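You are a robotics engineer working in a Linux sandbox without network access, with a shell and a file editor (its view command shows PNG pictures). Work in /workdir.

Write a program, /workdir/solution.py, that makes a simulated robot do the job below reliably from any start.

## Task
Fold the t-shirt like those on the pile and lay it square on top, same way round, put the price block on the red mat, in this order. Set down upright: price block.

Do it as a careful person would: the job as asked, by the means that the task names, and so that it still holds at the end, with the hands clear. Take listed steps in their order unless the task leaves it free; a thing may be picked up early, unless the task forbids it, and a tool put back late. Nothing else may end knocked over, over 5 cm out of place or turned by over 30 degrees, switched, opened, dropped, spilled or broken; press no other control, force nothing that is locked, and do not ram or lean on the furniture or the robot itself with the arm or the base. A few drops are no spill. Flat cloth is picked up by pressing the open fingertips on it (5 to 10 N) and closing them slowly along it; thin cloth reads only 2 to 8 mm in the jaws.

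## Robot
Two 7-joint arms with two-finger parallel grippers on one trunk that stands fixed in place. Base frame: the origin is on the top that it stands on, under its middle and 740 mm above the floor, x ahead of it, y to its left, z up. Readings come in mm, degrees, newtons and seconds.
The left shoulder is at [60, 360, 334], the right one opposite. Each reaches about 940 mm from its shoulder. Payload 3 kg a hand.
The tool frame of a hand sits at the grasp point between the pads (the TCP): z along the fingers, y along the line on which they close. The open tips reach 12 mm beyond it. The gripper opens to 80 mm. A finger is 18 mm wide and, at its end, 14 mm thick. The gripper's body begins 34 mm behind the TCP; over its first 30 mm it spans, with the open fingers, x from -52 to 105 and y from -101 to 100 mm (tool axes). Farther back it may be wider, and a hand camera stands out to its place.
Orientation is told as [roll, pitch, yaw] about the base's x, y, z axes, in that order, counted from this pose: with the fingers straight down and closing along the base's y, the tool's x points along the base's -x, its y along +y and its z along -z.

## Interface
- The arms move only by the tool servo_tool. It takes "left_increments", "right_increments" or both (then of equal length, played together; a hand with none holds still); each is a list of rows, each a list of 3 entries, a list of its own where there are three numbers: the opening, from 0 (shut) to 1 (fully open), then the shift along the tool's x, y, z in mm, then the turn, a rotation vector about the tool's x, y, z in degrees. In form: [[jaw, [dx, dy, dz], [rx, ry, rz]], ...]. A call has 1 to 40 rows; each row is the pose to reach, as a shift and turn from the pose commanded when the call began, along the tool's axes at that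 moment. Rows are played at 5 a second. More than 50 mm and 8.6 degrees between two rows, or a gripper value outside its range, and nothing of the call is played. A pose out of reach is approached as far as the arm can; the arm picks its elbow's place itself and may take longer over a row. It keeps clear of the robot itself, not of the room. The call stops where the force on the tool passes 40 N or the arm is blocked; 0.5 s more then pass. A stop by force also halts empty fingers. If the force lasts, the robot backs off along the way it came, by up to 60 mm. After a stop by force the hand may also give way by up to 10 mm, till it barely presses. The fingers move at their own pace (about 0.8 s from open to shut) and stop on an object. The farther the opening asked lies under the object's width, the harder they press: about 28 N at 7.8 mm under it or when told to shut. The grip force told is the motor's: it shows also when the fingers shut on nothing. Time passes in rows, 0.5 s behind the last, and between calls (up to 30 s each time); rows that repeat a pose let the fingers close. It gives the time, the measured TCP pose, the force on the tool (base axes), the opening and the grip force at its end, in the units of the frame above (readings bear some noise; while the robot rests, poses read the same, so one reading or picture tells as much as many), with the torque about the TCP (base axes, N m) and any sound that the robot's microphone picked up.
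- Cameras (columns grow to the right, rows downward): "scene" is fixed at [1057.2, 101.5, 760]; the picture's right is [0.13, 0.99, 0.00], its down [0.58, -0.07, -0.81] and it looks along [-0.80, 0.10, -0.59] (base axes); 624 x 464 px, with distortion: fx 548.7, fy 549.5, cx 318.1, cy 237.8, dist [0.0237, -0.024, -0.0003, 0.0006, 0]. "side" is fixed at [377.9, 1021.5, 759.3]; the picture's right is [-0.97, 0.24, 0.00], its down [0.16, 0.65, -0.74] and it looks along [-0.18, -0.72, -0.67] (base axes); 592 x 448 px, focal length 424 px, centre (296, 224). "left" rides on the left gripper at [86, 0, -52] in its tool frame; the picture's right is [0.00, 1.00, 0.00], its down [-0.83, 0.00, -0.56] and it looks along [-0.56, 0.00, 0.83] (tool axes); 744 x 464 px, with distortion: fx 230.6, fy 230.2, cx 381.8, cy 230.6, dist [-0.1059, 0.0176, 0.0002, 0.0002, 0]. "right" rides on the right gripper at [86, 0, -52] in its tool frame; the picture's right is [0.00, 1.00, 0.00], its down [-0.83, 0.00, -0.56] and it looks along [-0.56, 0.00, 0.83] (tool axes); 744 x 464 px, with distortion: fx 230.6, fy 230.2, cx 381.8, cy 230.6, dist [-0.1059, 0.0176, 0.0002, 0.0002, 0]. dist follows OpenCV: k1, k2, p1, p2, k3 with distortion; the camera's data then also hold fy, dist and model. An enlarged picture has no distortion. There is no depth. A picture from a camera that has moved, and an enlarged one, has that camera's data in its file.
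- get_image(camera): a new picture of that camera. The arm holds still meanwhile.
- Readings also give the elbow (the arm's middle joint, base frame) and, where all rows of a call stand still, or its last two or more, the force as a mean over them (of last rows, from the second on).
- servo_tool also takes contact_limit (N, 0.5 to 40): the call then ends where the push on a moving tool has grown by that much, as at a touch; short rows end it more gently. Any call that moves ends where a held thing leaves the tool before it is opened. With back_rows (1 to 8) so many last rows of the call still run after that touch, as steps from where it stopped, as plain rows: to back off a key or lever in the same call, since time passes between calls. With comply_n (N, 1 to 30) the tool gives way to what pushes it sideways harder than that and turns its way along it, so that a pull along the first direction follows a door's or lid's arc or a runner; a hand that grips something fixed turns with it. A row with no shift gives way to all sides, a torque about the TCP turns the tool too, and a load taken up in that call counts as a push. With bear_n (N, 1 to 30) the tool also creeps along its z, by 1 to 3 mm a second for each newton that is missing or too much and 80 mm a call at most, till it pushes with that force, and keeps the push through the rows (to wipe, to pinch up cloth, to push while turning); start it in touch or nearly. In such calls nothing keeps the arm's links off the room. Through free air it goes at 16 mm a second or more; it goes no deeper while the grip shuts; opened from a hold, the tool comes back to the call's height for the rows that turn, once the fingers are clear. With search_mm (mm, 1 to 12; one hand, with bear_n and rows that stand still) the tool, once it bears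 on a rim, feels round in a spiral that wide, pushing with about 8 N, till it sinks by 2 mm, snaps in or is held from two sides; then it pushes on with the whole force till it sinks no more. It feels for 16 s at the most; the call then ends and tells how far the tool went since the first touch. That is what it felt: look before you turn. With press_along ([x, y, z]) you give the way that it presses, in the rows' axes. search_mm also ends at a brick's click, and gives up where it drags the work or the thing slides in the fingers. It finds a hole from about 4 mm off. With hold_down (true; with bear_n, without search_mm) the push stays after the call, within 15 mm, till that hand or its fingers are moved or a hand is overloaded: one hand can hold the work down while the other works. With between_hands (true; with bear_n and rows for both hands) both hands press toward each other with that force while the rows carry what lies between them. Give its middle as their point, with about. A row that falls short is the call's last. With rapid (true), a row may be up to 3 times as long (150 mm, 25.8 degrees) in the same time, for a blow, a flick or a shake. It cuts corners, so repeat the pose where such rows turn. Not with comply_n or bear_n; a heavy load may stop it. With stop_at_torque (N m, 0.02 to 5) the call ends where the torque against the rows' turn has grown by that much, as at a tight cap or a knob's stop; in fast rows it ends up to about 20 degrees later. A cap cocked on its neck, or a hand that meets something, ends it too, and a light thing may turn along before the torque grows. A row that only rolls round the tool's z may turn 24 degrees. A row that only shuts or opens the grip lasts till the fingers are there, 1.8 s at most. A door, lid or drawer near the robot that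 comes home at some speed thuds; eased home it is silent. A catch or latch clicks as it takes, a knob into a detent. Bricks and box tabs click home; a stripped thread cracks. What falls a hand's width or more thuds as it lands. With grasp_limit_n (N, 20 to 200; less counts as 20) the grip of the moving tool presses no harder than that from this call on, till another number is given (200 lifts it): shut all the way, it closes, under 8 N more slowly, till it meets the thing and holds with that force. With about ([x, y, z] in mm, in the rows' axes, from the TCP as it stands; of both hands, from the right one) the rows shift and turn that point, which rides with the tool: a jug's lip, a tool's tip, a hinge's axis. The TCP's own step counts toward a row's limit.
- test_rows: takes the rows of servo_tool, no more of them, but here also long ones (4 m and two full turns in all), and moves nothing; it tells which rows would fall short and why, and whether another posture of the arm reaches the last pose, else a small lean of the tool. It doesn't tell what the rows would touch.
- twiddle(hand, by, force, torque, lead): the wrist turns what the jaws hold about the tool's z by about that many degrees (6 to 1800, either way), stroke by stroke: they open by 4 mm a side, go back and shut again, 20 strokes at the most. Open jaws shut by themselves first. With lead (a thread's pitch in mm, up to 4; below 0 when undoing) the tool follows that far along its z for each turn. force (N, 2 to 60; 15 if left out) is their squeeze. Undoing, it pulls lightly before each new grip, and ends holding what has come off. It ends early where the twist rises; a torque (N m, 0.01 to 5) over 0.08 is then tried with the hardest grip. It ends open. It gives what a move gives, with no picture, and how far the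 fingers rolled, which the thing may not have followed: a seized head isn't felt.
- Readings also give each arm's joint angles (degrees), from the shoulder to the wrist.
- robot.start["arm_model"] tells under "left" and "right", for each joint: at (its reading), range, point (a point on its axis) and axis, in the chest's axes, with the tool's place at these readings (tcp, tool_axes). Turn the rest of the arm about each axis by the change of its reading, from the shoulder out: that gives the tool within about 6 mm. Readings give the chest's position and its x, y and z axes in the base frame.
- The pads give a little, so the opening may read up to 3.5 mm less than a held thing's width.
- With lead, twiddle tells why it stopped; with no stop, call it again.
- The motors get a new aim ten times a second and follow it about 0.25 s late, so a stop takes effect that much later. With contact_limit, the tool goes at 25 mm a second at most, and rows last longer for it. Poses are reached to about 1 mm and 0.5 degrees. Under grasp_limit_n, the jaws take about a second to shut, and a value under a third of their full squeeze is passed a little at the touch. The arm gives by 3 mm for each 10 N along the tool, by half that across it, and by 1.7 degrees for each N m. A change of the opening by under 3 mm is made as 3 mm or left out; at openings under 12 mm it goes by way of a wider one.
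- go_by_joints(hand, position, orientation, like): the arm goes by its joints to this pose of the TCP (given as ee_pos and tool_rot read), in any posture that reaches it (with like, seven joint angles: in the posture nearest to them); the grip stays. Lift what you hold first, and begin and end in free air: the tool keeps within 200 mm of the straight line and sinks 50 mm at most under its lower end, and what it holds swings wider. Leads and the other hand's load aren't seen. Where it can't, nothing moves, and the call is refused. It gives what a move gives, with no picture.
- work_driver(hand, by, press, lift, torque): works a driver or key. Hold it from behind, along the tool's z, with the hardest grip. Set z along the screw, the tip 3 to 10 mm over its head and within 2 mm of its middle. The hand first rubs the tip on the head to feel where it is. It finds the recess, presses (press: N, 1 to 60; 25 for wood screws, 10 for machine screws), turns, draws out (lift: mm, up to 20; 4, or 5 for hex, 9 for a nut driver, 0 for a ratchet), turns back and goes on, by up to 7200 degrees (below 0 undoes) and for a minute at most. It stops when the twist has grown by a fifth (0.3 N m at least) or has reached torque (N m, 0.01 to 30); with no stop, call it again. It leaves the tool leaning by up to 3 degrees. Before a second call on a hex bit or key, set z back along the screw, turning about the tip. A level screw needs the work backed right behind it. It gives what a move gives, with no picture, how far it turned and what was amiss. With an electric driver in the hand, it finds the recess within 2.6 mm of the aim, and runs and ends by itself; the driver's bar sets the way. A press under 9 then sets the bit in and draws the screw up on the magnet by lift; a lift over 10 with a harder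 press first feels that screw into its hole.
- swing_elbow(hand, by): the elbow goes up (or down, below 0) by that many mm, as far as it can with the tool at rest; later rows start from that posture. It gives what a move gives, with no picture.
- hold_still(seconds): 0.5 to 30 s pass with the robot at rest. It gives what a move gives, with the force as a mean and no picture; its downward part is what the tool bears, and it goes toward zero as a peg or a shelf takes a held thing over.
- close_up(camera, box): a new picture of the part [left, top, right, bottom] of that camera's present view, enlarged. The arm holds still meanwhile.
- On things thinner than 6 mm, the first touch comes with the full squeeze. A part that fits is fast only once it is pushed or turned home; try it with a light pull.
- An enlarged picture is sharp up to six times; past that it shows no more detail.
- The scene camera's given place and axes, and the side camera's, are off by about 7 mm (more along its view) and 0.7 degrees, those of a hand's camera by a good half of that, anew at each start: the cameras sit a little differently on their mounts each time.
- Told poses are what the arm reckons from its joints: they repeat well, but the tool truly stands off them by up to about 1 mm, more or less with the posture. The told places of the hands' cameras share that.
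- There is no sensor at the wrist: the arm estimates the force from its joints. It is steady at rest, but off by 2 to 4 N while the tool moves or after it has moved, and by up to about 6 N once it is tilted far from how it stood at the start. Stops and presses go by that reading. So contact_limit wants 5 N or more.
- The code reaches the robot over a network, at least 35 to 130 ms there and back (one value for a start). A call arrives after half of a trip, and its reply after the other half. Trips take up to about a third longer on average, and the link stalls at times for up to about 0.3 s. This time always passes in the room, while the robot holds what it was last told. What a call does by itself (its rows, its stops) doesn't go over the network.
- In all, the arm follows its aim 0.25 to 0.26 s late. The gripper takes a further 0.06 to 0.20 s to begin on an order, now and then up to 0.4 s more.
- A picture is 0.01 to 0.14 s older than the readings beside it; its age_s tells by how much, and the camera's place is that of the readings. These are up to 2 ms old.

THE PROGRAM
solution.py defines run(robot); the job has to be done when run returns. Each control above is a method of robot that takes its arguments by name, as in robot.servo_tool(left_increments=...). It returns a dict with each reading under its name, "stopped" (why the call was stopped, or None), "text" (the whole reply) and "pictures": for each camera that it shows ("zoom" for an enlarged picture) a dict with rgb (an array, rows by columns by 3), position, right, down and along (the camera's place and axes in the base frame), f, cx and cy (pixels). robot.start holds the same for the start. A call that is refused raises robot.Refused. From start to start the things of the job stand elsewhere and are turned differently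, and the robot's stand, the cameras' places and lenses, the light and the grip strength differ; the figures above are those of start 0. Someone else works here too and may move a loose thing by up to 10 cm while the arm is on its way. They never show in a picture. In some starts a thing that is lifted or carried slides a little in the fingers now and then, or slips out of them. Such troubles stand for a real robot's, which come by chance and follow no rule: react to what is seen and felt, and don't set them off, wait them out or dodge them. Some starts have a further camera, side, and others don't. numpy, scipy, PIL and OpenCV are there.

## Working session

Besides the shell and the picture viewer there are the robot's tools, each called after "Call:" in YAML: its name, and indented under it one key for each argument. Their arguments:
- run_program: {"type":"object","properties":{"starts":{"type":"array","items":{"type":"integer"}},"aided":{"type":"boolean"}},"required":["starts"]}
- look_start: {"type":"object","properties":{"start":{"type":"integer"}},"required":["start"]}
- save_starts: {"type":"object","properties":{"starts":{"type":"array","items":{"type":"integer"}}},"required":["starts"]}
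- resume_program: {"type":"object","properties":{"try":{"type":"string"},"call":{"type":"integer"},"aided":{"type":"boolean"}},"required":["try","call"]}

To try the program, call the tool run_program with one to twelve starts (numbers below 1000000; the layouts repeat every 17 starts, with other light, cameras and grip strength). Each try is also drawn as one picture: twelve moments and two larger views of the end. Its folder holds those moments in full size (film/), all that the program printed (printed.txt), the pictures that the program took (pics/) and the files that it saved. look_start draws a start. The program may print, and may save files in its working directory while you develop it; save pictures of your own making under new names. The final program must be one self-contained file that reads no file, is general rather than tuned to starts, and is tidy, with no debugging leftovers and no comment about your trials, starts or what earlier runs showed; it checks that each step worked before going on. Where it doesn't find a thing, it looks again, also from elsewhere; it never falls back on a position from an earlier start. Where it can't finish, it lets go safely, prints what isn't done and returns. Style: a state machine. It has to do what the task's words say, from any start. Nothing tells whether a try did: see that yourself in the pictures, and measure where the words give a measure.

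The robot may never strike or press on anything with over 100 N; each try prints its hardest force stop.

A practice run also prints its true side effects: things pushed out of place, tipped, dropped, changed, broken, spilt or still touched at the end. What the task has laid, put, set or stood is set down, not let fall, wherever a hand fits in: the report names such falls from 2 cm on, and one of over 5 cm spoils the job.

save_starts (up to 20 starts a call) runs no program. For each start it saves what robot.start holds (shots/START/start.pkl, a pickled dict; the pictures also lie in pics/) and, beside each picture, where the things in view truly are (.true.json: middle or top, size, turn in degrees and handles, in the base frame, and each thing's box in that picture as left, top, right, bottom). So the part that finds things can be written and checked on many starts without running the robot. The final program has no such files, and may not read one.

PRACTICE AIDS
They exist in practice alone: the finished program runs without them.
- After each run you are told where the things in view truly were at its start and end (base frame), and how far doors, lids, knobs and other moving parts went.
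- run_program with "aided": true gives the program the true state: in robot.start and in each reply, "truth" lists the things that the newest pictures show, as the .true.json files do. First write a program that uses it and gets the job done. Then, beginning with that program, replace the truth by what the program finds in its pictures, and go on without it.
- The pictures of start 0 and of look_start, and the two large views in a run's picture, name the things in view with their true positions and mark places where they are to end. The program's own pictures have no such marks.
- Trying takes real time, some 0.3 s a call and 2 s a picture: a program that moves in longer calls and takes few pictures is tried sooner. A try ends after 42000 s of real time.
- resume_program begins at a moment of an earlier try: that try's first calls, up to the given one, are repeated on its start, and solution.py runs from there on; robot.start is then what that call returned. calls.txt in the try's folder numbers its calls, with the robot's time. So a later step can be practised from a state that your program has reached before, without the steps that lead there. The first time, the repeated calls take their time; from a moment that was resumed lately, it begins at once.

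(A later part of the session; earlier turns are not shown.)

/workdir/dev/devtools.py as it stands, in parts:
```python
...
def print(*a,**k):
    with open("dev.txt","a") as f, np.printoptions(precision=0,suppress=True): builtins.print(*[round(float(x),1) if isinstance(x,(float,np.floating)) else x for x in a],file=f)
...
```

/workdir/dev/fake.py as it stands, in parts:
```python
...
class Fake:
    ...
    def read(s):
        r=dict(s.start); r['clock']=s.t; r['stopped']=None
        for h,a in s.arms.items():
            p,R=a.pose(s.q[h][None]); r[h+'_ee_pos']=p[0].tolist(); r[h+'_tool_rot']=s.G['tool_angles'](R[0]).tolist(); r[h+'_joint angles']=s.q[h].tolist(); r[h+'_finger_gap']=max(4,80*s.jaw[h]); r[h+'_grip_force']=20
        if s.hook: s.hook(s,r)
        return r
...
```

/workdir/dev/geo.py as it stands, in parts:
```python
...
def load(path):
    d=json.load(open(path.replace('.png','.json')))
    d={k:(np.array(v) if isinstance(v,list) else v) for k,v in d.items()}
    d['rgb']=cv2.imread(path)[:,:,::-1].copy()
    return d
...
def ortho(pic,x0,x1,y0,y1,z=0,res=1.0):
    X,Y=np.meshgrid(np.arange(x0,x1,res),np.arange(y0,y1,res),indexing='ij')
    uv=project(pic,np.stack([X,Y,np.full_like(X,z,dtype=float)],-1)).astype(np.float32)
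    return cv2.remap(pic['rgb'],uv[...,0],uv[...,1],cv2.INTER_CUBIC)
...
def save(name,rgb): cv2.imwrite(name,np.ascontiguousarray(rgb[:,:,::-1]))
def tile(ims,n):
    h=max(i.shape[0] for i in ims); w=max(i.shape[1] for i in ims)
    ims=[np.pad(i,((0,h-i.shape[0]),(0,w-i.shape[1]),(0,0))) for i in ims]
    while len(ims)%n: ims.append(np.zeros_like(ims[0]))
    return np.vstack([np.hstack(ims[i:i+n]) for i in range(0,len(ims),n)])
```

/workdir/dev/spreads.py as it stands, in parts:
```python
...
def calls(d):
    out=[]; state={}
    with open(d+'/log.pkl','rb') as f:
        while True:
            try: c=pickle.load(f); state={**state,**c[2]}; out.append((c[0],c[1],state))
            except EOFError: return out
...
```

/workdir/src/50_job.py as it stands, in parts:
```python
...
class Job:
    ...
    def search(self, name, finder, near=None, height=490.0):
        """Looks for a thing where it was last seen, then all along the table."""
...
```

Call:
run_program:
  starts: [0,1,2,3,4,5,7,8,10,11,13,16]
  aided: true

```text
start 0: the program ran to its end; ended at 76 s after 38 calls; force stops 0; side effects: none; picture: runs/034_start0/film.png
truly, at the start (base frame, mm): yellow t-shirt middle [233.0, -87.0, 26.0], its own corners (two of the hem, then the upper outer ends) [[215.0, -82.0, 1.0], [254.0, -136.0, 1.0], [279.0, -170.0, 5.0], [161.0, -20.0, 1.0]], the middle of its top edge [244.0, -201.0, 1.0], 24% lying open; price block middle [302.0, 683.0, 18.0], turned -17.0 degrees; red mat top [347.0, 515.0, 3.0], turned 90.0 degrees
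truly, at the end (base frame, mm): yellow t-shirt middle [351.0, 8.0, 12.0], its own corners (two of the hem, then the upper outer ends) [[314.0, 81.0, 16.0], [455.0, 163.0, -1.0], [202.0, 112.0, 1.0], [417.0, -163.0, 12.0]], the middle of its top edge [242.0, -117.0, 7.0], 51% lying open; price block middle [302.0, 683.0, 18.0], turned -17.0 degrees; red mat top [347.0, 515.0, 3.0], turned 90.0 degrees

start 1: the program ran to its end; ended at 85 s after 39 calls; force stops 0; side effects: none; picture: runs/034_start1/film.png
truly, at the start (base frame, mm): yellow t-shirt middle [241.0, 34.0, 26.0], its own corners (two of the hem, then the upper outer ends) [[223.0, 40.0, 1.0], [257.0, -17.0, 1.0], [280.0, -53.0, 5.0], [174.0, 107.0, 1.0]], the middle of its top edge [242.0, -81.0, 1.0], 24% lying open; price block middle [311.0, 762.0, 18.0], turned -114.0 degrees; red mat top [347.0, 565.0, 3.0], turned 90.0 degrees; folded yellow t-shirt middle [192.0, 558.0, 52.0], turned 96.0 degrees; folded yellow t-shirt middle [185.0, 559.0, 31.0], turned 97.0 degrees; folded yellow t-shirt middle [180.0, 554.0, 10.0], turned 94.0 degrees
truly, at the end (base frame, mm): yellow t-shirt middle [338.0, 18.0, 14.0], its own corners (two of the hem, then the upper outer ends) [[315.0, 99.0, 19.0], [428.0, 180.0, 12.0], [174.0, 118.0, 1.0], [395.0, -146.0, 10.0]], the middle of its top edge [246.0, -117.0, 4.0], 47% lying open; price block middle [311.0, 762.0, 18.0], turned -114.0 degrees; red mat top [347.0, 565.0, 3.0], turned 90.0 degrees

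start 2: the program ran to its end; ended at 65 s after 30 calls; force stops 1, the hardest at 40 N; side effects: shop tee is still touched; picture: runs/034_start2/film.png
truly, at the start (base frame, mm): yellow t-shirt middle [146.0, 8.0, 26.0], its own corners (two of the hem, then the upper outer ends) [[132.0, 21.0, 1.0], [140.0, -46.0, 1.0], [146.0, -87.0, 5.0], [115.0, 102.0, 1.0]], the middle of its top edge [100.0, -98.0, 1.0], 24% lying open; price block middle [277.0, 688.0, 18.0], turned -33.0 degrees; red mat top [347.0, 565.0, 3.0], turned 90.0 degrees; folded yellow t-shirt middle [64.0, 597.0, 52.0], turned 91.0 degrees; folded yellow t-shirt middle [58.0, 603.0, 31.0], turned 92.0 degrees; folded yellow t-shirt middle [55.0, 599.0, 10.0], turned 89.0 degrees
truly, at the end (base frame, mm): yellow t-shirt middle [336.0, 0.0, 220.0], its own corners (two of the hem, then the upper outer ends) [[405.0, 72.0, 174.0], [463.0, 35.0, 256.0], [390.0, 47.0, 2.0], [223.0, -72.0, 320.0]], the middle of its top edge [238.0, -71.0, 123.0], 15% lying open; price block middle [277.0, 688.0, 18.0], turned -33.0 degrees; red mat top [347.0, 565.0, 3.0], turned 90.0 degrees

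start 3: the program ran to its end; ended at 80 s after 39 calls; force stops 0; side effects: none; picture: runs/034_start3/film.png
truly, at the start (base frame, mm): yellow t-shirt middle [176.0, -32.0, 26.0], its own corners (two of the hem, then the upper outer ends) [[159.0, -24.0, 1.0], [189.0, -83.0, 1.0], [208.0, -121.0, 5.0], [114.0, 46.0, 1.0]], the middle of its top edge [169.0, -146.0, 1.0], 24% lying open; price block middle [372.0, 685.0, 18.0], turned 116.0 degrees; red mat top [347.0, 565.0, 3.0], turned 90.0 degrees; folded yellow t-shirt middle [167.0, 654.0, 52.0], turned 109.0 degrees; folded yellow t-shirt middle [161.0, 661.0, 31.0], turned 110.0 degrees; folded yellow t-shirt middle [158.0, 651.0, 10.0], turned 108.0 degrees
truly, at the end (base frame, mm): yellow t-shirt middle [338.0, 12.0, 13.0], its own corners (two of the hem, then the upper outer ends) [[323.0, 93.0, 11.0], [388.0, 183.0, 13.0], [193.0, 114.0, 1.0], [376.0, -160.0, 20.0]], the middle of its top edge [235.0, -117.0, 3.0], 50% lying open; price block middle [372.0, 685.0, 18.0], turned 116.0 degrees; red mat top [347.0, 565.0, 3.0], turned 90.0 degrees

start 4: the program ran to its end; ended at 53 s after 28 calls; force stops 0; side effects: shop tee is still touched; picture: runs/034_start4/film.png
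truly, at the start (base frame, mm): yellow t-shirt middle [179.0, -6.0, 26.0], its own corners (two of the hem, then the upper outer ends) [[160.0, -4.0, 1.0], [207.0, -52.0, 1.0], [237.0, -81.0, 5.0], [97.0, 49.0, 1.0]], the middle of its top edge [207.0, -118.0, 1.0], 24% lying open; price block middle [309.0, 718.0, 18.0], turned -155.0 degrees; red mat top [347.0, 515.0, 3.0], turned 90.0 degrees; folded yellow t-shirt middle [109.0, 561.0, 52.0], turned 71.0 degrees; folded yellow t-shirt middle [109.0, 570.0, 31.0], turned 72.0 degrees; folded yellow t-shirt middle [102.0, 565.0, 10.0], turned 70.0 degrees
truly, at the end (base frame, mm): yellow t-shirt middle [179.0, -6.0, 26.0], its own corners (two of the hem, then the upper outer ends) [[160.0, -4.0, 1.0], [207.0, -52.0, 1.0], [237.0, -81.0, 5.0], [97.0, 49.0, 1.0]], the middle of its top edge [207.0, -118.0, 1.0], 24% lying open; price block middle [309.0, 718.0, 18.0], turned -155.0 degrees; red mat top [347.0, 515.0, 3.0], turned 90.0 degrees

start 5: the program ran to its end; ended at 78 s after 38 calls; force stops 0; side effects: none; picture: runs/034_start5/film.png
truly, at the start (base frame, mm): yellow t-shirt middle [248.0, -52.0, 26.0], its own corners (two of the hem, then the upper outer ends) [[229.0, -50.0, 1.0], [277.0, -96.0, 1.0], [308.0, -125.0, 5.0], [164.0, 1.0, 1.0]], the middle of its top edge [280.0, -162.0, 1.0], 24% lying open; price block middle [399.0, 756.0, 18.0], turned -127.0 degrees; red mat top [397.0, 565.0, 3.0], turned 90.0 degrees; folded yellow t-shirt middle [177.0, 574.0, 52.0], turned 108.0 degrees; folded yellow t-shirt middle [171.0, 579.0, 31.0], turned 109.0 degrees; folded yellow t-shirt middle [167.0, 570.0, 10.0], turned 106.0 degrees
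truly, at the end (base frame, mm): yellow t-shirt middle [374.0, 6.0, 10.0], its own corners (two of the hem, then the upper outer ends) [[349.0, 84.0, 6.0], [421.0, 192.0, 14.0], [189.0, 106.0, 1.0], [455.0, -167.0, 13.0]], the middle of its top edge [271.0, -130.0, 7.0], 55% lying open; price block middle [399.0, 756.0, 18.0], turned -127.0 degrees; red mat top [397.0, 565.0, 3.0], turned 90.0 degrees

start 7: the program ran to its end; ended at 115 s after 50 calls; force stops 0; side effects: none; picture: runs/034_start7/film.png
truly, at the start (base frame, mm): yellow t-shirt middle [258.0, -45.0, 26.0], its own corners (two of the hem, then the upper outer ends) [[239.0, -45.0, 1.0], [290.0, -88.0, 1.0], [322.0, -115.0, 5.0], [171.0, 3.0, 1.0]], the middle of its top edge [296.0, -154.0, 1.0], 24% lying open; price block middle [326.0, 578.0, 18.0], turned 95.0 degrees; red mat top [397.0, 515.0, 3.0], turned 90.0 degrees; folded yellow t-shirt middle [136.0, 565.0, 52.0], turned 68.0 degrees; folded yellow t-shirt middle [137.0, 572.0, 31.0], turned 69.0 degrees; folded yellow t-shirt middle [130.0, 566.0, 10.0], turned 66.0 degrees
truly, at the end (base frame, mm): yellow t-shirt middle [306.0, -5.0, 7.0], its own corners (two of the hem, then the upper outer ends) [[521.0, -35.0, -18.0], [437.0, 147.0, 9.0], [127.0, 152.0, 1.0], [380.0, -108.0, 35.0]], the middle of its top edge [163.0, -71.0, 2.0], 66% lying open; price block middle [326.0, 578.0, 18.0], turned 95.0 degrees; red mat top [397.0, 515.0, 3.0], turned 90.0 degrees

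start 8: the program ran to its end; ended at 118 s after 52 calls; force stops 0; side effects: none; picture: runs/034_start8/film.png
truly, at the start (base frame, mm): yellow t-shirt middle [254.0, -52.0, 26.0], its own corners (two of the hem, then the upper outer ends) [[236.0, -47.0, 1.0], [276.0, -101.0, 1.0], [302.0, -134.0, 5.0], [180.0, 14.0, 1.0]], the middle of its top edge [268.0, -166.0, 1.0], 24% lying open; price block middle [396.0, 600.0, 18.0], turned 73.0 degrees; red mat top [397.0, 465.0, 3.0], turned 90.0 degrees; folded yellow t-shirt middle [212.0, 546.0, 52.0], turned 87.0 degrees; folded yellow t-shirt middle [208.0, 555.0, 31.0], turned 88.0 degrees; folded yellow t-shirt middle [203.0, 551.0, 10.0], turned 85.0 degrees
truly, at the end (base frame, mm): yellow t-shirt middle [295.0, -39.0, 7.0], its own corners (two of the hem, then the upper outer ends) [[513.0, -29.0, -11.0], [428.0, 131.0, 5.0], [86.0, 87.0, 1.0], [357.0, -105.0, 35.0]], the middle of its top edge [168.0, -124.0, 2.0], 68% lying open; price block middle [396.0, 600.0, 18.0], turned 73.0 degrees; red mat top [397.0, 465.0, 3.0], turned 90.0 degrees

start 10: the program ran to its end; ended at 80 s after 38 calls; force stops 0; side effects: none; picture: runs/034_start10/film.png
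truly, at the start (base frame, mm): yellow t-shirt middle [217.0, -90.0, 26.0], its own corners (two of the hem, then the upper outer ends) [[200.0, -82.0, 1.0], [228.0, -143.0, 1.0], [246.0, -181.0, 5.0], [159.0, -10.0, 1.0]], the middle of its top edge [206.0, -205.0, 1.0], 24% lying open; price block middle [381.0, 722.0, 18.0], turned 26.0 degrees; red mat top [397.0, 565.0, 3.0], turned 90.0 degrees; folded yellow t-shirt middle [105.0, 610.0, 52.0], turned 103.0 degrees; folded yellow t-shirt middle [98.0, 612.0, 31.0], turned 104.0 degrees; folded yellow t-shirt middle [94.0, 603.0, 10.0], turned 102.0 degrees
truly, at the end (base frame, mm): yellow t-shirt middle [373.0, 1.0, 9.0], its own corners (two of the hem, then the upper outer ends) [[345.0, 70.0, 6.0], [441.0, 189.0, 3.0], [199.0, 117.0, 1.0], [459.0, -171.0, 16.0]], the middle of its top edge [259.0, -121.0, 10.0], 55% lying open; price block middle [381.0, 722.0, 18.0], turned 26.0 degrees; red mat top [397.0, 565.0, 3.0], turned 90.0 degrees

start 11: the program ran to its end; ended at 54 s after 28 calls; force stops 0; side effects: shop tee is still touched; picture: runs/034_start11/film.png
truly, at the start (base frame, mm): yellow t-shirt middle [184.0, -61.0, 26.0], its own corners (two of the hem, then the upper outer ends) [[165.0, -59.0, 1.0], [212.0, -107.0, 1.0], [242.0, -136.0, 5.0], [102.0, -6.0, 1.0]], the middle of its top edge [213.0, -173.0, 1.0], 24% lying open; price block middle [329.0, 719.0, 18.0], turned -167.0 degrees; red mat top [347.0, 565.0, 3.0], turned 90.0 degrees; folded yellow t-shirt middle [168.0, 563.0, 52.0], turned 90.0 degrees; folded yellow t-shirt middle [162.0, 569.0, 31.0], turned 92.0 degrees; folded yellow t-shirt middle [159.0, 564.0, 10.0], turned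 89.0 degrees
truly, at the end (base frame, mm): yellow t-shirt middle [184.0, -61.0, 22.0], its own corners (two of the hem, then the upper outer ends) [[165.0, -59.0, 1.0], [213.0, -107.0, 1.0], [243.0, -137.0, 5.0], [99.0, -9.0, 1.0]], the middle of its top edge [212.0, -173.0, 2.0], 24% lying open; price block middle [329.0, 719.0, 18.0], turned -167.0 degrees; red mat top [347.0, 565.0, 3.0], turned 90.0 degrees

start 13: the program ran to its end; ended at 80 s after 38 calls; force stops 0; side effects: none; picture: runs/034_start13/film.png
truly, at the start (base frame, mm): yellow t-shirt middle [184.0, -95.0, 26.0], its own corners (two of the hem, then the upper outer ends) [[168.0, -86.0, 1.0], [192.0, -148.0, 1.0], [208.0, -187.0, 5.0], [131.0, -12.0, 1.0]], the middle of its top edge [167.0, -209.0, 1.0], 24% lying open; price block middle [425.0, 641.0, 18.0], turned 118.0 degrees; red mat top [397.0, 515.0, 3.0], turned 90.0 degrees; folded yellow t-shirt middle [214.0, 557.0, 52.0], turned 62.0 degrees; folded yellow t-shirt middle [216.0, 560.0, 31.0], turned 63.0 degrees; folded yellow t-shirt middle [208.0, 558.0, 10.0], turned 61.0 degrees
truly, at the end (base frame, mm): yellow t-shirt middle [373.0, 14.0, 11.0], its own corners (two of the hem, then the upper outer ends) [[348.0, 89.0, 10.0], [432.0, 185.0, 13.0], [203.0, 117.0, 1.0], [460.0, -155.0, 23.0]], the middle of its top edge [266.0, -123.0, 6.0], 53% lying open; price block middle [425.0, 641.0, 18.0], turned 118.0 degrees; red mat top [397.0, 515.0, 3.0], turned 90.0 degrees

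start 16: the program ran to its end; ended at 81 s after 42 calls; force stops 0; side effects: none; picture: runs/034_start16/film.png
truly, at the start (base frame, mm): yellow t-shirt middle [290.0, -196.0, 26.0], its own corners (two of the hem, then the upper outer ends) [[274.0, -185.0, 1.0], [293.0, -249.0, 1.0], [305.0, -289.0, 5.0], [244.0, -108.0, 1.0]], the middle of its top edge [262.0, -307.0, 1.0], 24% lying open; price block middle [334.0, 724.0, 18.0], turned 92.0 degrees; red mat top [397.0, 465.0, 3.0], turned 90.0 degrees; folded yellow t-shirt middle [178.0, 539.0, 52.0], turned 78.0 degrees; folded yellow t-shirt middle [177.0, 554.0, 31.0], turned 79.0 degrees; folded yellow t-shirt middle [171.0, 547.0, 10.0], turned 77.0 degrees
truly, at the end (base frame, mm): yellow t-shirt middle [345.0, 20.0, 11.0], its own corners (two of the hem, then the upper outer ends) [[307.0, 91.0, 7.0], [422.0, 144.0, 1.0], [198.0, 119.0, 1.0], [422.0, -160.0, 1.0]], the middle of its top edge [237.0, -120.0, 2.0], 56% lying open; price block middle [334.0, 724.0, 18.0], turned 92.0 degrees; red mat top [397.0, 465.0, 3.0], turned 90.0 degrees
```

```bash
cd /workdir; for s in 0 2 4 11; do echo == $s; awk '/STATE lift_sleeves/{f=1} f' runs/034_start$s/dev.txt | cut -c1-250 | head -24; done
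```

```text
== 0
STATE lift_sleeves call 20
  #21 go_by t=39 (+3.8, real 3) L [322, 0, 399] [0, 34, 0] F[0, 1, 2] gap 79.9/0.1 
  truth [[215, -82, 1], [254, -136, 1], [279, -170, 5], [161, -20, 1]] [244, -201, 1] 73 0.2
PLAN take_up 19 {'l': 100, 'r': 93}
  #23 go_by t=44 (+5.5, real 4) L [460, 360, 360] [0, 0, 0] F[-2, -1, 1] gap 79.9/0.0 
  #24 go_by t=47 (+2.7, real 2) R [146, -16, 86] [0, 15, 142] F[1, 0, 2] gap 79.9/0.1 
  #25 go_by t=50 (+2.6, real 2) L [329, -108, 87] [0, 30, -18] F[0, -2, 1] gap 79.9/0.1 
  #26 servo t=51 (+1.5, real 31) L [329, -108, 18] [0, 30, -18] F[1, 0, 0] gap 40.0/0.0 R [146, -16, 18] [0, 15, 142] F[0, -1, 4] gap 40.0/0.1 
  #27 servo t=54 (+2.8, real 68) L [329, -108, 18] [0, 30, -18] F[1, -1, 3] gap 4.4/28.3 R [147, -16, 17] [0, 15, 143] F[0, 0, 5] gap 5.5/19.7 
  #28 servo t=59 (+4.8, real 94) L [339, 160, 440] [0, 0, 29] F[0, -1, 0] gap 4.4/28.2 R [341, -160, 440] [0, 0, -101] F[-1, 0, 0] gap 5.2/19.0 
STATE spread_hem call 28
PLAN spread_hem 35 {'l': 1, 'r': 10}
  #29 servo t=62 (+2.8, real 45) L [340, 174, 401] [9, 16, 30] F[0, -4, 1] gap 4.4/28.1 R [340, -174, 400] [0, -18, 180] F[-2, 3, 1] gap 5.2/19.2 
  truth [[328, 84, 257], [375, 176, 344], [360, 104, 76], [349, -173, 373]] [350, -110, 184] 412 0.1
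  #32 servo t=68 (+6.3, real 87) L [408, 161, 171] [4, 8, 29] F[0, 0, 3] gap 47.7/0.1 R [409, -160, 170] [0, -9, 180] F[0, 0, 1] gap 48.5/0.1 
STATE lay_flat call 32
  #33 go_by t=72 (+4.3, real 11) R [460, -360, 360] [0, 0, 0] F[0, -1, 0] gap 48.5/0.0 
  #34 go_by t=74 (+2.1, real 1) L [342, -1, 399] [0, 34, 0] F[1, -1, 0] gap 47.7/0.1 
  #35 servo t=76 (+1.4, real 1) L [342, -1, 399] [0, 34, 0] F[1, -1, 0] gap 79.5/0.1 
  truth [[314, 81, 16], [455, 163, -1], [202, 112, 1], [417, -163, 12]] [242, -117, 7] 60 0.5
hem [array([182., 125.]), array([210., -97.])] 198 223.8 78148.0 2148.0
SETBACK the hem does not lie free
  truth [[314, 81, 16], [455, 163, -1], [202, 112, 1], [417, -163, 12]] [242, -117, 7] 60 0.5
== 2
STATE lift_sleeves call 20
  #21 go_by t=43 (+3.8, real 3) L [322, 0, 399] [0, 34, 0] F[-1, -1, -1] gap 79.8/0.0 
  truth [[132, 21, 1], [140, -46, 1], [146, -87, 5], [115, 102, 1]] [100, -98, 1] 73 0.2
PLAN take_up 16 {'l': 100, 'r': 93} between=15@[222, -50, 87]
  #23 go_by t=50 (+6.8, real 4) L [460, 360, 360] [0, 0, 0] F[1, -1, -1] gap 79.8/0.1 
  #24 go_by t=54 (+3.9, real 3) R [106, 110, 86] [0, 15, 113] F[-1, 0, -2] gap 80.0/0.1 
  #25 go_by t=57 (+3.0, real 2) L [224, -50, 88] [0, 30, -42] F[0, 0, -1] gap 79.8/0.0 
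  #26 servo t=58 (+1.3, real 18) L [222, -50, 18] [0, 30, -42] F[-1, -1, 1] gap 39.8/0.1 R [106, 111, 18] [0, 15, 113] F[0, -1, 3] gap 39.8/0.0 
  #27 servo t=60 (+2.2, real 54) L [222, -51, 18] [0, 30, -42] F[-1, -2, 3] gap 5.8/14.6 R [106, 111, 17] [0, 15, 113] F[0, -1, 4] gap 5.5/17.0 
  #28 servo t=64 (+4.2, real 103) L [451, 77, 339] [0, 1, -7] F[1, -2, -1] gap 4.8/23.9 R [209, -77, 341] [0, 1, -160] F[-2, -1, 0] gap 5.3/16.3 STOP stopped in row 19 (right hand): the force on the tool passed its limit at 40 N (the readings are fro
SETBACK stopped in row 19 (right hand): the force on the tool passed its limit at 40 N (the readings are from after the stop); the commanded pose is now the measured one
  truth [[405, 72, 174], [465, 35, 257], [389, 48, 2], [223, -72, 320]] [238, -71, 123] 350 0.1
== 4
STATE lift_sleeves call 20
  #21 go_by t=40 (+3.7, real 3) L [322, -1, 399] [0, 34, 0] F[-2, -1, -4] gap 80.0/0.1 
  truth [[160, -4, 1], [207, -52, 1], [237, -81, 5], [97, 49, 1]] [207, -118, 1] 73 0.2
PLAN take_up 15 {'l': 100, 'r': 69} r.trunk=14@[81, 55, 17]
  #23 go_by t=46 (+5.6, real 4) L [460, 361, 360] [0, 0, 0] F[0, -2, 1] gap 80.0/0.0 
  #24 go_by t=49 (+3.2, real 3) R [81, 56, 87] [0, 30, 95] F[0, 0, -1] gap 80.0/0.0 
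  #25 go_by t=52 (+2.5, real 2) L [276, -10, 87] [0, 30, -9] F[0, 0, -2] gap 80.0/0.0 
  #26 servo t=53 (+1.0, real 13) L [276, -10, 33] [0, 30, -9] F[0, -1, -2] gap 40.0/0.0 R [81, 56, 59] [0, 30, 95] F[-1, 1, -1] gap 40.0/0.0 
SETBACK a hand fell short of its pose
  truth [[160, -4, 1], [207, -52, 1], [237, -81, 5], [97, 49, 1]] [207, -118, 1] 73 0.2
== 11
STATE lift_sleeves call 20
  #21 go_by t=41 (+3.7, real 3) L [322, 0, 399] [0, 34, 0] F[0, 1, 0] gap 79.7/0.0 
  truth [[165, -59, 1], [212, -107, 1], [242, -136, 5], [102, -6, 1]] [213, -173, 1] 73 0.2
PLAN take_up -2 {'l': 99, 'r': 96} l.joint7=0@[340, 159, 439] r.trunk=-2@[93, -7, 16] r.joint7=0@[340, -159, 439] between=16@[280, -62, 67]
  #23 go_by t=46 (+5.4, real 3) L [459, 360, 360] [0, 0, 0] F[0, 0, 1] gap 79.7/0.0 
  #24 go_by t=50 (+3.4, real 3) R [93, -8, 86] [0, -15, 149] F[0, 1, 1] gap 80.0/0.1 
  #25 go_by t=52 (+2.3, real 2) L [280, -62, 87] [0, 30, -6] F[-2, -1, 0] gap 79.7/0.0 
  #26 servo t=54 (+2.2, real 32) L [280, -62, 19] [0, 30, -6] F[-2, -2, 0] gap 39.7/0.1 R [94, -8, 19] [0, -15, 150] F[-2, 0, 3] gap 40.0/0.1 STOP stopped in row 4 (right hand): the arm was blocked (forearm on the robot's body); the commanded pose is
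SETBACK stopped in row 4 (right hand): the arm was blocked (forearm on the robot's body); the commanded pose is now the measured one
  truth [[165, -59, 1], [213, -107, 1], [243, -137, 5], [99, -9, 1]] [212, -173, 2] 64 0.2
```

View /workdir/runs/034_start0/film.png

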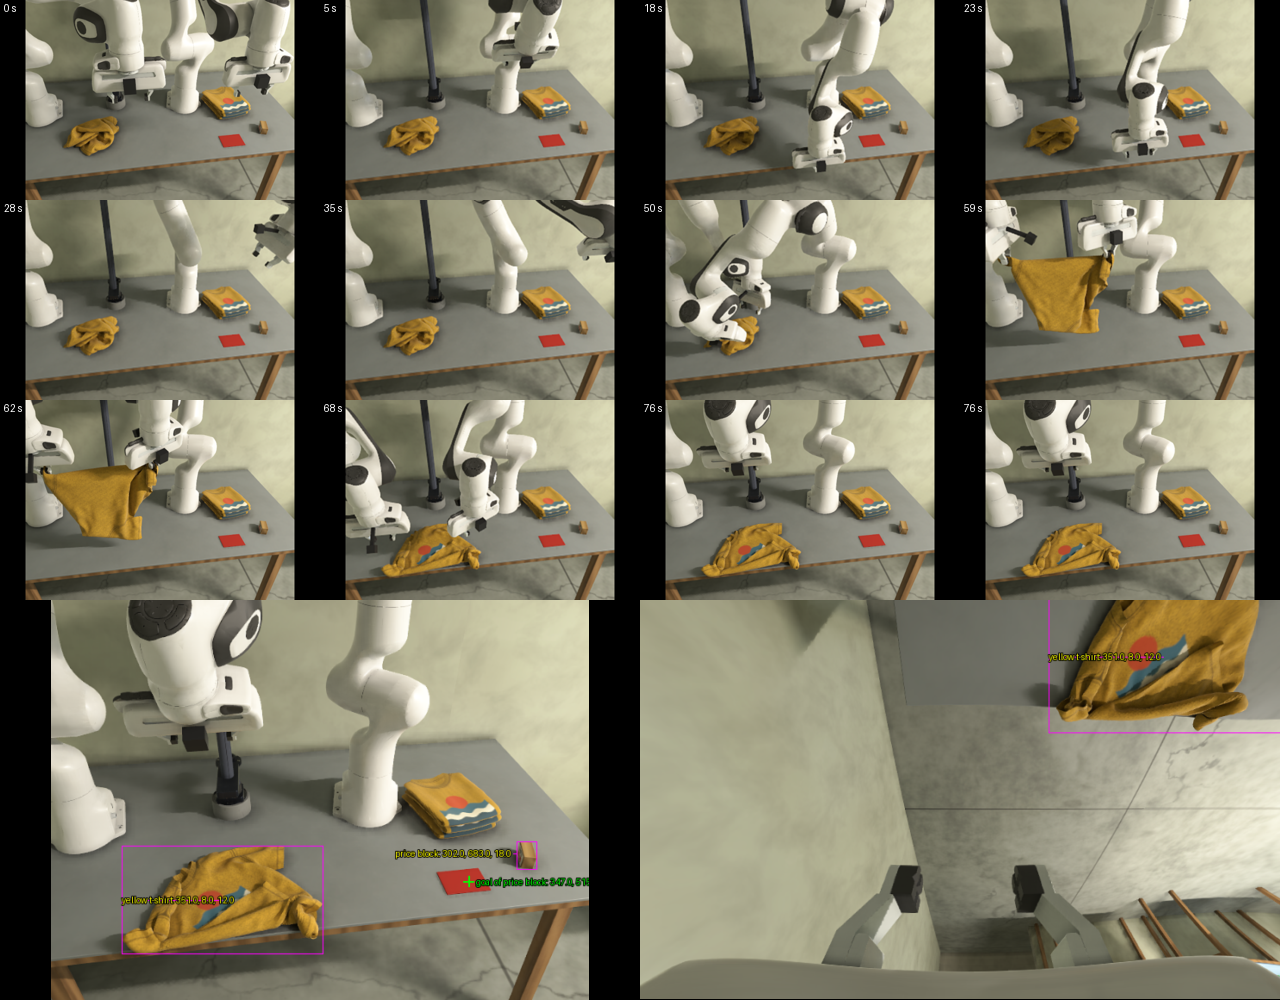

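```bash
cd /workdir && for s in 3 10 13; do echo == $s; awk '/STATE lift_sleeve/{f=1} f' runs/032_start$s/dev.txt | grep -v '^  #' | grep -v '^  T\|^PLAN' | cut -c1-200 | head -22; done; for s in 0 1 2 4 5 6 7 11 12; do echo == $s; grep 'TIPS\|STATE lay_flat\|^hem\|^flat' runs/032_start$s/dev.txt | head -5 | cut -c1-200; done
```

```text
== 3
STATE lift_sleeve call 20
  truth [[159, -24, 1], [189, -83, 1], [208, -121, 5], [114, 46, 1]] [169, -146, 1] 73 0.2
  truth [[159, -24, 1], [189, -83, 1], [208, -121, 5], [114, 46, 1]] [169, -146, 1] 73 0.2
LIFT right [92. 71.] sleeve3(33) 0
STATE take_tip call 27
  truth [[462, -151, 430], [338, -179, 261], [358, -126, 249], [352, -141, 675]] [315, -129, 460] 698 0.1
  truth [[462, -151, 430], [338, -179, 261], [358, -126, 249], [352, -141, 675]] [315, -129, 460] 698 0.1
TIPS holder sleeve3(14) [[373, -124, 250], [339, -173, 265]] took [ 340. -174.  265.] hem1(6)
  truth [[243, -118, 428], [366, -121, 258], [343, -172, 248], [347, -142, 674]] [392, -147, 460] 697 0.1
  truth [[243, -118, 428], [366, -121, 258], [343, -172, 248], [347, -142, 674]] [392, -147, 460] 697 0.1
TIPS holder sleeve3(16) [[337, -162, 247]] took [ 337. -162.  248.] sleeve2(11)
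STATE take_tip call 42
  truth [[254, -88, 428], [367, -148, 253], [330, -180, 248], [347, -141, 674]] [395, -147, 460] 697 0.1
  truth [[254, -88, 428], [367, -148, 253], [330, -180, 248], [347, -141, 674]] [395, -147, 460] 697 0.1
TIPS holder sleeve3(16) [[319, -178, 248], [327, -163, 248], [361, -126, 254]] took [ 361. -127.  254.] hem1(22)
STATE spread_hem call 51
  truth [[301, 42, 262], [344, 217, 443], [311, 119, 117], [329, -169, 426]] [308, -121, 215] 482 0.2
STATE lay_flat call 56
  truth [[299, 37, 8], [375, 209, 2], [182, 110, 1], [354, -149, 40]] [252, -135, 2] 63 0.5
hem [array([180., 119.]), array([ 212., -105.])] 210 226.3 71036.0 None
SETBACK lay_flat the hem does not lie free
  truth [[299, 37, 8], [375, 209, 2], [182, 110, 1], [354, -149, 40]] [252, -135, 2] 63 0.5
== 10
STATE lift_sleeve call 20
  truth [[200, -82, 1], [228, -143, 1], [246, -181, 5], [159, -10, 1]] [206, -205, 1] 73 0.2
  truth [[200, -82, 1], [228, -143, 1], [246, -181, 5], [159, -10, 1]] [206, -205, 1] 73 0.2
LIFT right [136.  17.] sleeve3(35) 0
STATE take_tip call 27
  truth [[431, -94, 433], [388, -190, 268], [366, -177, 255], [362, -145, 679]] [322, -152, 465] 698 0.1
  truth [[431, -94, 433], [388, -190, 268], [366, -177, 255], [362, -145, 679]] [322, -152, 465] 698 0.1
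TIPS holder sleeve3(16) [[369, -162, 253]] took [ 370. -163.  254.] sleeve2(14)
STATE spread_hem call 35
  truth [[366, -7, 226], [337, 206, 440], [342, 212, 437], [349, -173, 426]] [298, 5, 323] 479 0.2
STATE take_tip call 41
  truth [[285, 164, 380], [352, 138, 664], [357, 144, 663], [386, 125, 224]] [292, 126, 445] 700 0.1
  truth [[285, 164, 380], [352, 138, 664], [357, 144, 663], [386, 125, 224]] [292, 126, 445] 700 0.1
TIPS holder hem1(26) [[396, 120, 218]] took [396. 121. 218.] sleeve3(12)
  truth [[357, 207, 380], [352, 136, 665], [358, 135, 663], [347, 99, 222]] [323, 192, 444] 700 0.1
  truth [[357, 207, 380], [352, 136, 665], [358, 135, 663], [347, 99, 222]] [323, 192, 444] 700 0.1
TIPS holder hem1(25) [[349, 272, 130]] took [349. 273. 131.] sleeve3(196)
STATE take_tip call 56
  truth [[361, 207, 380], [352, 136, 666], [357, 134, 664], [342, 99, 222]] [326, 194, 444] 701 0.1
  truth [[361, 207, 380], [352, 136, 666], [357, 134, 664], [342, 99, 222]] [326, 194, 444] 701 0.1
TIPS holder hem1(24) [[339, 94, 217]] took [339.  95. 218.] sleeve3(6)
STATE spread_hem call 65
== 13
STATE lift_sleeve call 20
  truth [[168, -86, 1], [192, -148, 1], [208, -187, 5], [131, -12, 1]] [167, -209, 1] 73 0.2
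  truth [[168, -86, 1], [192, -148, 1], [208, -187, 5], [131, -12, 1]] [167, -209, 1] 73 0.2
LIFT right [112.  13.] sleeve3(31) 0
STATE take_tip call 27
  truth [[403, -86, 440], [412, -184, 279], [383, -180, 262], [353, -145, 678]] [330, -152, 470] 695 0.1
  truth [[403, -86, 440], [412, -184, 279], [383, -180, 262], [353, -145, 678]] [330, -152, 470] 695 0.1
TIPS holder sleeve3(12) [[387, -168, 265], [399, -139, 271]] took [ 387. -169.  265.] sleeve2(12)
  truth [[265, -118, 434], [348, -77, 272], [369, -102, 256], [348, -138, 678]] [355, -164, 467] 696 0.1
  truth [[265, -118, 434], [348, -77, 272], [369, -102, 256], [348, -138, 678]] [355, -164, 467] 696 0.1
TIPS holder sleeve3(13) [[358, -107, 257], [366, -79, 269]] took [ 358. -108.  257.] sleeve2(12)
STATE spread_hem call 41
  truth [[256, 90, 359], [329, 207, 496], [351, 211, 458], [334, -160, 430]] [330, 24, 323] 497 0.2
STATE take_tip call 47
  truth [[297, 176, 207], [287, 133, 364], [363, 145, 687], [308, 77, 240]] [392, 134, 471] 706 0.1
  truth [[297, 176, 207], [287, 133, 364], [363, 145, 687], [308, 77, 240]] [392, 134, 471] 706 0.1
TIPS holder sleeve2(13) [[310, 162, 212], [295, 72, 236], [372, 55, 245]] took [296.  73. 236.] sleeve3(13)
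  truth [[291, 118, 207], [323, 85, 363], [352, 154, 687], [376, 70, 239]] [381, 171, 470] 705 0.1
  truth [[291, 118, 207], [323, 85, 363], [352, 154, 687], [376, 70, 239]] [381, 171, 470] 705 0.1
TIPS holder sleeve2(14) [[296, 124, 212], [362, 57, 236]] took [363.  57. 236.] sleeve3(18)
STATE spread_hem call 61
  truth [[325, -221, 153], [328, 88, 120], [341, 191, 436], [346, -225, 459]] [359, -28, 320] 483 0.2
== 0
TIPS holder sleeve3(19) [[411, -171, 272], [424, -138, 272]] took [ 411. -172.  272.] sleeve2(25)
TIPS holder sleeve3(20) [[288, -84, 267], [335, -68, 267]] took [336. -68. 267.] sleeve2(18)
STATE lay_flat call 46
hem [array([210., 131.]), array([ 214., -145.])] 258 276.0 78848.0 None
flat [75. -0.] -1.0 293.0 311.0 389.5
== 1
TIPS holder sleeve3(19) [[424, -145, 269], [402, -187, 272]] took [ 402. -188.  273.] sleeve2(16)
TIPS holder sleeve3(22) [[333, -75, 266], [293, -94, 269]] took [333. -75. 267.] sleeve2(18)
STATE lay_flat call 46
hem [array([200., 112.]), array([ 226., -152.])] 282 265.3 69808.0 None
flat [77. 12.] -2.0 291.0 301.0 385.8
== 2
TIPS holder sleeve3(16) [[406, -189, 265], [402, -117, 265], [333, -187, 280], [360, -143, 286], [334, -276, 319]] took [ 334. -187.  280.] sleeve2(11)
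TIPS holder sleeve3(18) [[281, -120, 259], [325, -84, 271]] took [325. -84. 272.] sleeve2(13)
STATE lay_flat call 46
hem [array([196., 118.]), array([ 224., -172.])] 288 291.3 80984.0 None
flat [70.  5.] 1.6 305.0 311.0 397.2
== 4
TIPS holder sleeve3(13) [[390, -160, 271], [424, -106, 271]] took [ 390. -160.  272.] sleeve2(14)
TIPS holder sleeve3(16) [[347, -106, 259], [351, -50, 271]] took [ 348. -106.  259.] sleeve2(6)
TIPS holder sleeve2(19) [[325, 73, 230]] took [326.  74. 231.] sleeve3(17)
TIPS holder sleeve2(19) [[355, 77, 233]] took [356.  78. 234.] sleeve3(17)
TIPS holder sleeve3(16) [[347, -60, 218], [390, -36, 227], [400, -74, 233], [332, -130, 242]] took [ 333. -130.  243.] hem1(89)
== 5
TIPS holder sleeve3(21) [[405, -177, 276], [423, -136, 276]] took [ 405. -177.  276.] sleeve2(18)
TIPS holder sleeve3(23) [[304, -81, 267], [281, -96, 270]] took [305. -82. 267.] sleeve2(26)
STATE lay_flat call 46
hem [array([214., 126.]), array([ 222., -150.])] 234 276.1 87160.0 None
flat [117.   1.] 1.9 293.0 305.0 399.6
== 6
TIPS holder sleeve3(18) [[378, -212, 274], [413, -165, 277], [414, -192, 280]] took [ 378. -213.  274.] sleeve2(11)
TIPS holder sleeve3(21) [[313, -84, 269], [294, -95, 269]] took [313. -85. 269.] sleeve2(23)
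STATE lay_flat call 46
hem [array([204., 117.]), array([ 240., -169.])] 264 288.3 74868.0 None
flat [74.  5.] 0.4 301.0 307.0 386.3
== 7
TIPS holder sleeve3(21) [[425, -141, 271], [409, -179, 271]] took [ 410. -179.  271.] sleeve2(15)
TIPS holder sleeve3(23) [[331, -75, 262], [301, -89, 265]] took [331. -75. 262.] sleeve2(21)
STATE lay_flat call 46
hem [array([206., 127.]), array([ 236., -167.])] 276 295.5 90536.0 None
flat [109.  13.] -5.0 304.0 310.0 410.3
== 11
TIPS holder sleeve3(18) [[424, -132, 279], [402, -173, 285]] took [ 402. -174.  285.] sleeve2(14)
TIPS holder sleeve3(22) [[329, -73, 273], [312, -87, 273], [286, -90, 276]] took [329. -73. 273.] sleeve2(6)
STATE lay_flat call 46
hem [array([210., 114.]), array([ 234., -174.])] 222 289.0 73636.0 None
flat [71. -1.] 3.2 299.0 302.0 396.8
== 12
TIPS holder sleeve3(20) [[423, -138, 274], [410, -169, 277]] took [ 411. -170.  277.] sleeve2(11)
TIPS holder sleeve3(22) [[330, -81, 265]] took [331. -81. 266.] sleeve2(16)
STATE lay_flat call 46
hem [array([202., 117.]), array([ 238., -175.])] 246 294.2 85104.0 None
flat [114.   7.] -0.2 305.0 309.0 401.9
```

```bash
cd /workdir && cat dev/heaps.py | head -40; cat dev/lib2.py | head -40; cat dev/spreads.py
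```

```text
"""heap pictures of all recorded runs -> lobes"""
from lib2 import *
import sys,os,re,pickle
from geo import load
from spreads import calls
out={}
for d in sorted(glob.glob('/workdir/runs/03[12]_*')):
    txt=open(d+'/dev.txt').read(); m=re.search(r'STATE take_tip call (\d+)',txt); edge=float(re.search(r'felt ([\d.]+)',txt).group(1))
    cs=calls(d); idx=[n for n,c in enumerate(cs) if c[0]=='get_image' and c[1]['camera']=='left']
    fs=[f for f in sorted(glob.glob(d+'/pics/*_left.png')) if '/000_' not in f]
    k=max(i for i,n in enumerate(idx) if n<int(m.group(1))); p=Picture(load(fs[k]),Picture(load(fs[0])).grey)
    t=[t for t in cs[idx[k]][2]['truth'] if t['name']=='yellow t-shirt'][0]
    s=find_shirt(p,edge,[],10.0); c=np.array(t['centre'][:2]); ref=heading(np.array(t['own_corners'][3][:2])-c)
    tips=s.outline[summits(s.fullness(60),s.outline,50)[:6]]; f=s.fullness(60)[summits(s.fullness(60),s.outline,50)[:6]]
    print(d[-11:],c,round(ref),*['(%d,%d,f%.2f)'%(wrap(heading(x-c)-ref),np.linalg.norm(x-c),ff) for x,ff in zip(tips,f)])
    out[d]=(edge,s,c,ref)
pickle.dump({d:(e,s.grid.origin,s.mask,c,r) for d,(e,s,c,r) in out.items()},open('/tmp/heaps.pkl','wb'))
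import glob
src="".join(open(f).read() for f in sorted(glob.glob('/workdir/src/[0-8]*.py')))
exec(src)
def explain(*a): pass
"""spreads.py RUN...: scene pictures taken while both hands hold the shirt out, rectified onto the plane x=340"""
import sys,glob,os
from geo import *
def calls(d):
    out=[]; state={}
    with open(d+'/log.pkl','rb') as f:
        while True:
            try: c=pickle.load(f); state={**state,**c[2]}; out.append((c[0],c[1],state))
            except EOFError: return out
def cases(runs):
    for run in runs:
        for d in sorted(glob.glob('/workdir/runs/'+run+'_*')):
            if not os.path.exists(d+'/log.pkl'): continue
            scenes=[f for f in sorted(glob.glob(d+'/pics/*_scene.png')) if not f.endswith('000_scene.png')]
            cs=[c for c in calls(d) if c[0]=='get_image' and c[1]['camera']=='scene']
            clocks={}
            for f in scenes:
                j=json.load(open(f.replace('.png','.json'))); 
            last=-10
            if len(scenes)!=len(cs): print(d,len(scenes),len(cs)); continue
            for f,c in zip(scenes,cs):
                r=c[2]
                if 'left_ee_pos' not in r: continue
                L,R=np.array(r['left_ee_pos']),np.array(r['right_ee_pos'])
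                if r['left_finger_gap']<30 and r['right_finger_gap']<30 and min(L[2],R[2])>400 and L[1]-R[1]>280 and r['clock']-last>3:
                    last=r['clock']; t=[t for t in r.get('truth',[]) if t['name']=='yellow t-shirt']
                    yield d,f,L,R,t[0] if t else None
if __name__=='__main__':
    ims=[]
    for d,f,L,R,t in cases(sys.argv[1:]):
        p=load(f); m=(L+R)/2
        Z,Y=np.meshgrid(np.arange(m[2]+60,-20,-2.0),np.arange(m[1]-250,m[1]+250,2.0),indexing='ij')
        uv=project(p,np.stack([np.full_like(Y,m[0]),Y,Z],-1)).astype(np.float32)
        im=cv2.remap(p['rgb'],uv[...,0],uv[...,1],cv2.INTER_CUBIC)
        for z in (100,200,300,400): im[30+z//2,::4]=(0,255,255)
        s=d.split('/')[-1].replace('_start',' ')
        if t:
            c=np.array(t['own_corners']); s+=' '+'/'.join(("h0","h1","s2","s3")[np.linalg.norm(c-h,axis=1).argmin()] for h in (R,L))
        cv2.putText(im,s,(3,14),0,0.45,(255,0,255),1); ims.append(im); print(s,p['position'].round())
    save('/tmp/s.png',tile(ims,6))
```

```bash
cd /workdir && cat dev/tops.py; grep -h "^hem" runs/034_start*/dev.txt; for s in 0 1 2 3 4 5 6 7 10 11 12 13; do echo -n "$s: "; awk '/STATE take_tip/{f=1} f&&/STATE spread_hem/{print prev; exit} {prev=$0}' runs/032_start$s/dev.txt | grep -o 'gap.*'; done
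```

```text
"""tops.py RUN [k=v]: the straight-down wrist pictures of each start of a run, as top views"""
import sys,glob
from geo import *
res=2.0; box=(0,540,-290,290); sel=None; n=None; z=0; only=None
for a in sys.argv[2:]: exec(a)
rows=[]
for d in sorted(glob.glob('/workdir/runs/'+sys.argv[1]+'_*')):
    if only and int(d.split('start')[-1]) not in only: continue
    fs=[f for f in sorted(glob.glob(d+'/pics/*_left.png')+glob.glob(d+'/pics/*_right.png'))]
    ps=[(f,load(f)) for f in fs]; ps=[(f,p) for f,p in ps if p['along'][2]<-0.98 and abs(p['position'][1])<150]
    if sel: ps=[ps[i] for i in sel if -len(ps)<=i<len(ps)]
    ims=[]
    for f,p in ps:
        im=grid(ortho(p,*box,z,res),box[0],box[2],res); cv2.putText(im,d.split('start')[-1]+' '+f.split('/')[-1][:3],(5,im.shape[0]-8),0,0.5,(255,0,255),2); ims.append(im)
    rows.append(ims)
m=max(map(len,rows))
save('/tmp/s.png',tile([im for r in rows for im in r+[np.zeros((2,2,3),np.uint8)]*(m-len(r))],n or m))
hem [array([182., 125.]), array([210., -97.])] 198 223.8 78148.0 2148.0
hem [array([172., 120.]), array([204., -90.])] 174 212.4 68632.0 2064.0
hem [array([186., 133.]), array([218., -95.])] 198 230.2 81648.0 2164.0
hem [array([190., 128.]), array([224., -96.])] 192 226.6 76836.0 2108.0
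hem [array([162., 138.]), array([192., -90.])] 240 230.0 85656.0 2212.0
hem [array([174., 129.]), array([198., -87.])] 204 217.3 74624.0 2040.0
hem [array([174., 120.]), array([ 226., -104.])] 216 230.0 82856.0 2144.0
hem [array([176., 126.]), array([ 274., -126.])] 234 270.4 81308.0 2128.0
hem [array([180., 138.]), array([ 272., -112.])] 222 266.4 79344.0 2040.0
0: gap 2.6/28.1 
1: gap 2.7/35.2 
2: gap 2.5/23.2 
3: gap 2.8/24.5 
4: gap 2.5/24.9 
5: gap 2.4/44.7 
6: gap 2.7/34.2 
7: gap 2.6/41.2 
10: gap 3.4/4.3 
11: gap 2.6/31.9 
12: gap 2.3/43.9 
13: gap 4.2/12.1 
```

```bash
cd /workdir && python - <<'EOF'
import sys,glob,re,os
sys.path.insert(0,'dev'); os.chdir('dev')
from geo import *
from spreads import calls
ims=[]; names=[]
for d in sorted(glob.glob('/workdir/runs/03[124]_*')):
    if not os.path.exists(d+'/dev.txt'): continue
    txt=open(d+'/dev.txt').read(); cs=calls(d)
    idx=[n for n,c in enumerate(cs) if c[0]=='get_image' and c[1]['camera']=='left']
    fs=[f for f in sorted(glob.glob(d+'/pics/*_left.png')) if '/000_' not in f]
    if len(fs)!=len(idx): print(d,len(fs),len(idx)); continue
    prev=None
    for m in re.finditer(r'STATE (\w+) call (\d+)',txt):
        if m.group(1)=='lay_flat' and prev=='spread_hem':
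            k=[i for i,n in enumerate(idx) if n>=int(m.group(2))]
            if k: names.append((d,fs[k[0]],fs[0],float(re.search(r'felt ([\d.]+)',txt).group(1)),[t for t in cs[idx[k[0]]][2].get('truth',[]) if t['name']=='yellow t-shirt']))
        prev=m.group(1)
import pickle; pickle.dump(names,open('/workdir/dev/dragged.pkl','wb')); print(len(names))
for d,f,f0,e,t in names:
    box=(120,540,-270,270); res=2.4
    im=ortho(load(f),*box,4,res); cv2.putText(im,d[-11:].replace('_start',' ').strip('/s'),(3,14),0,0.45,(255,0,255),1); ims.append(im)
save('/tmp/s.png',tile(ims,7))
EOF
```

```text
41
```

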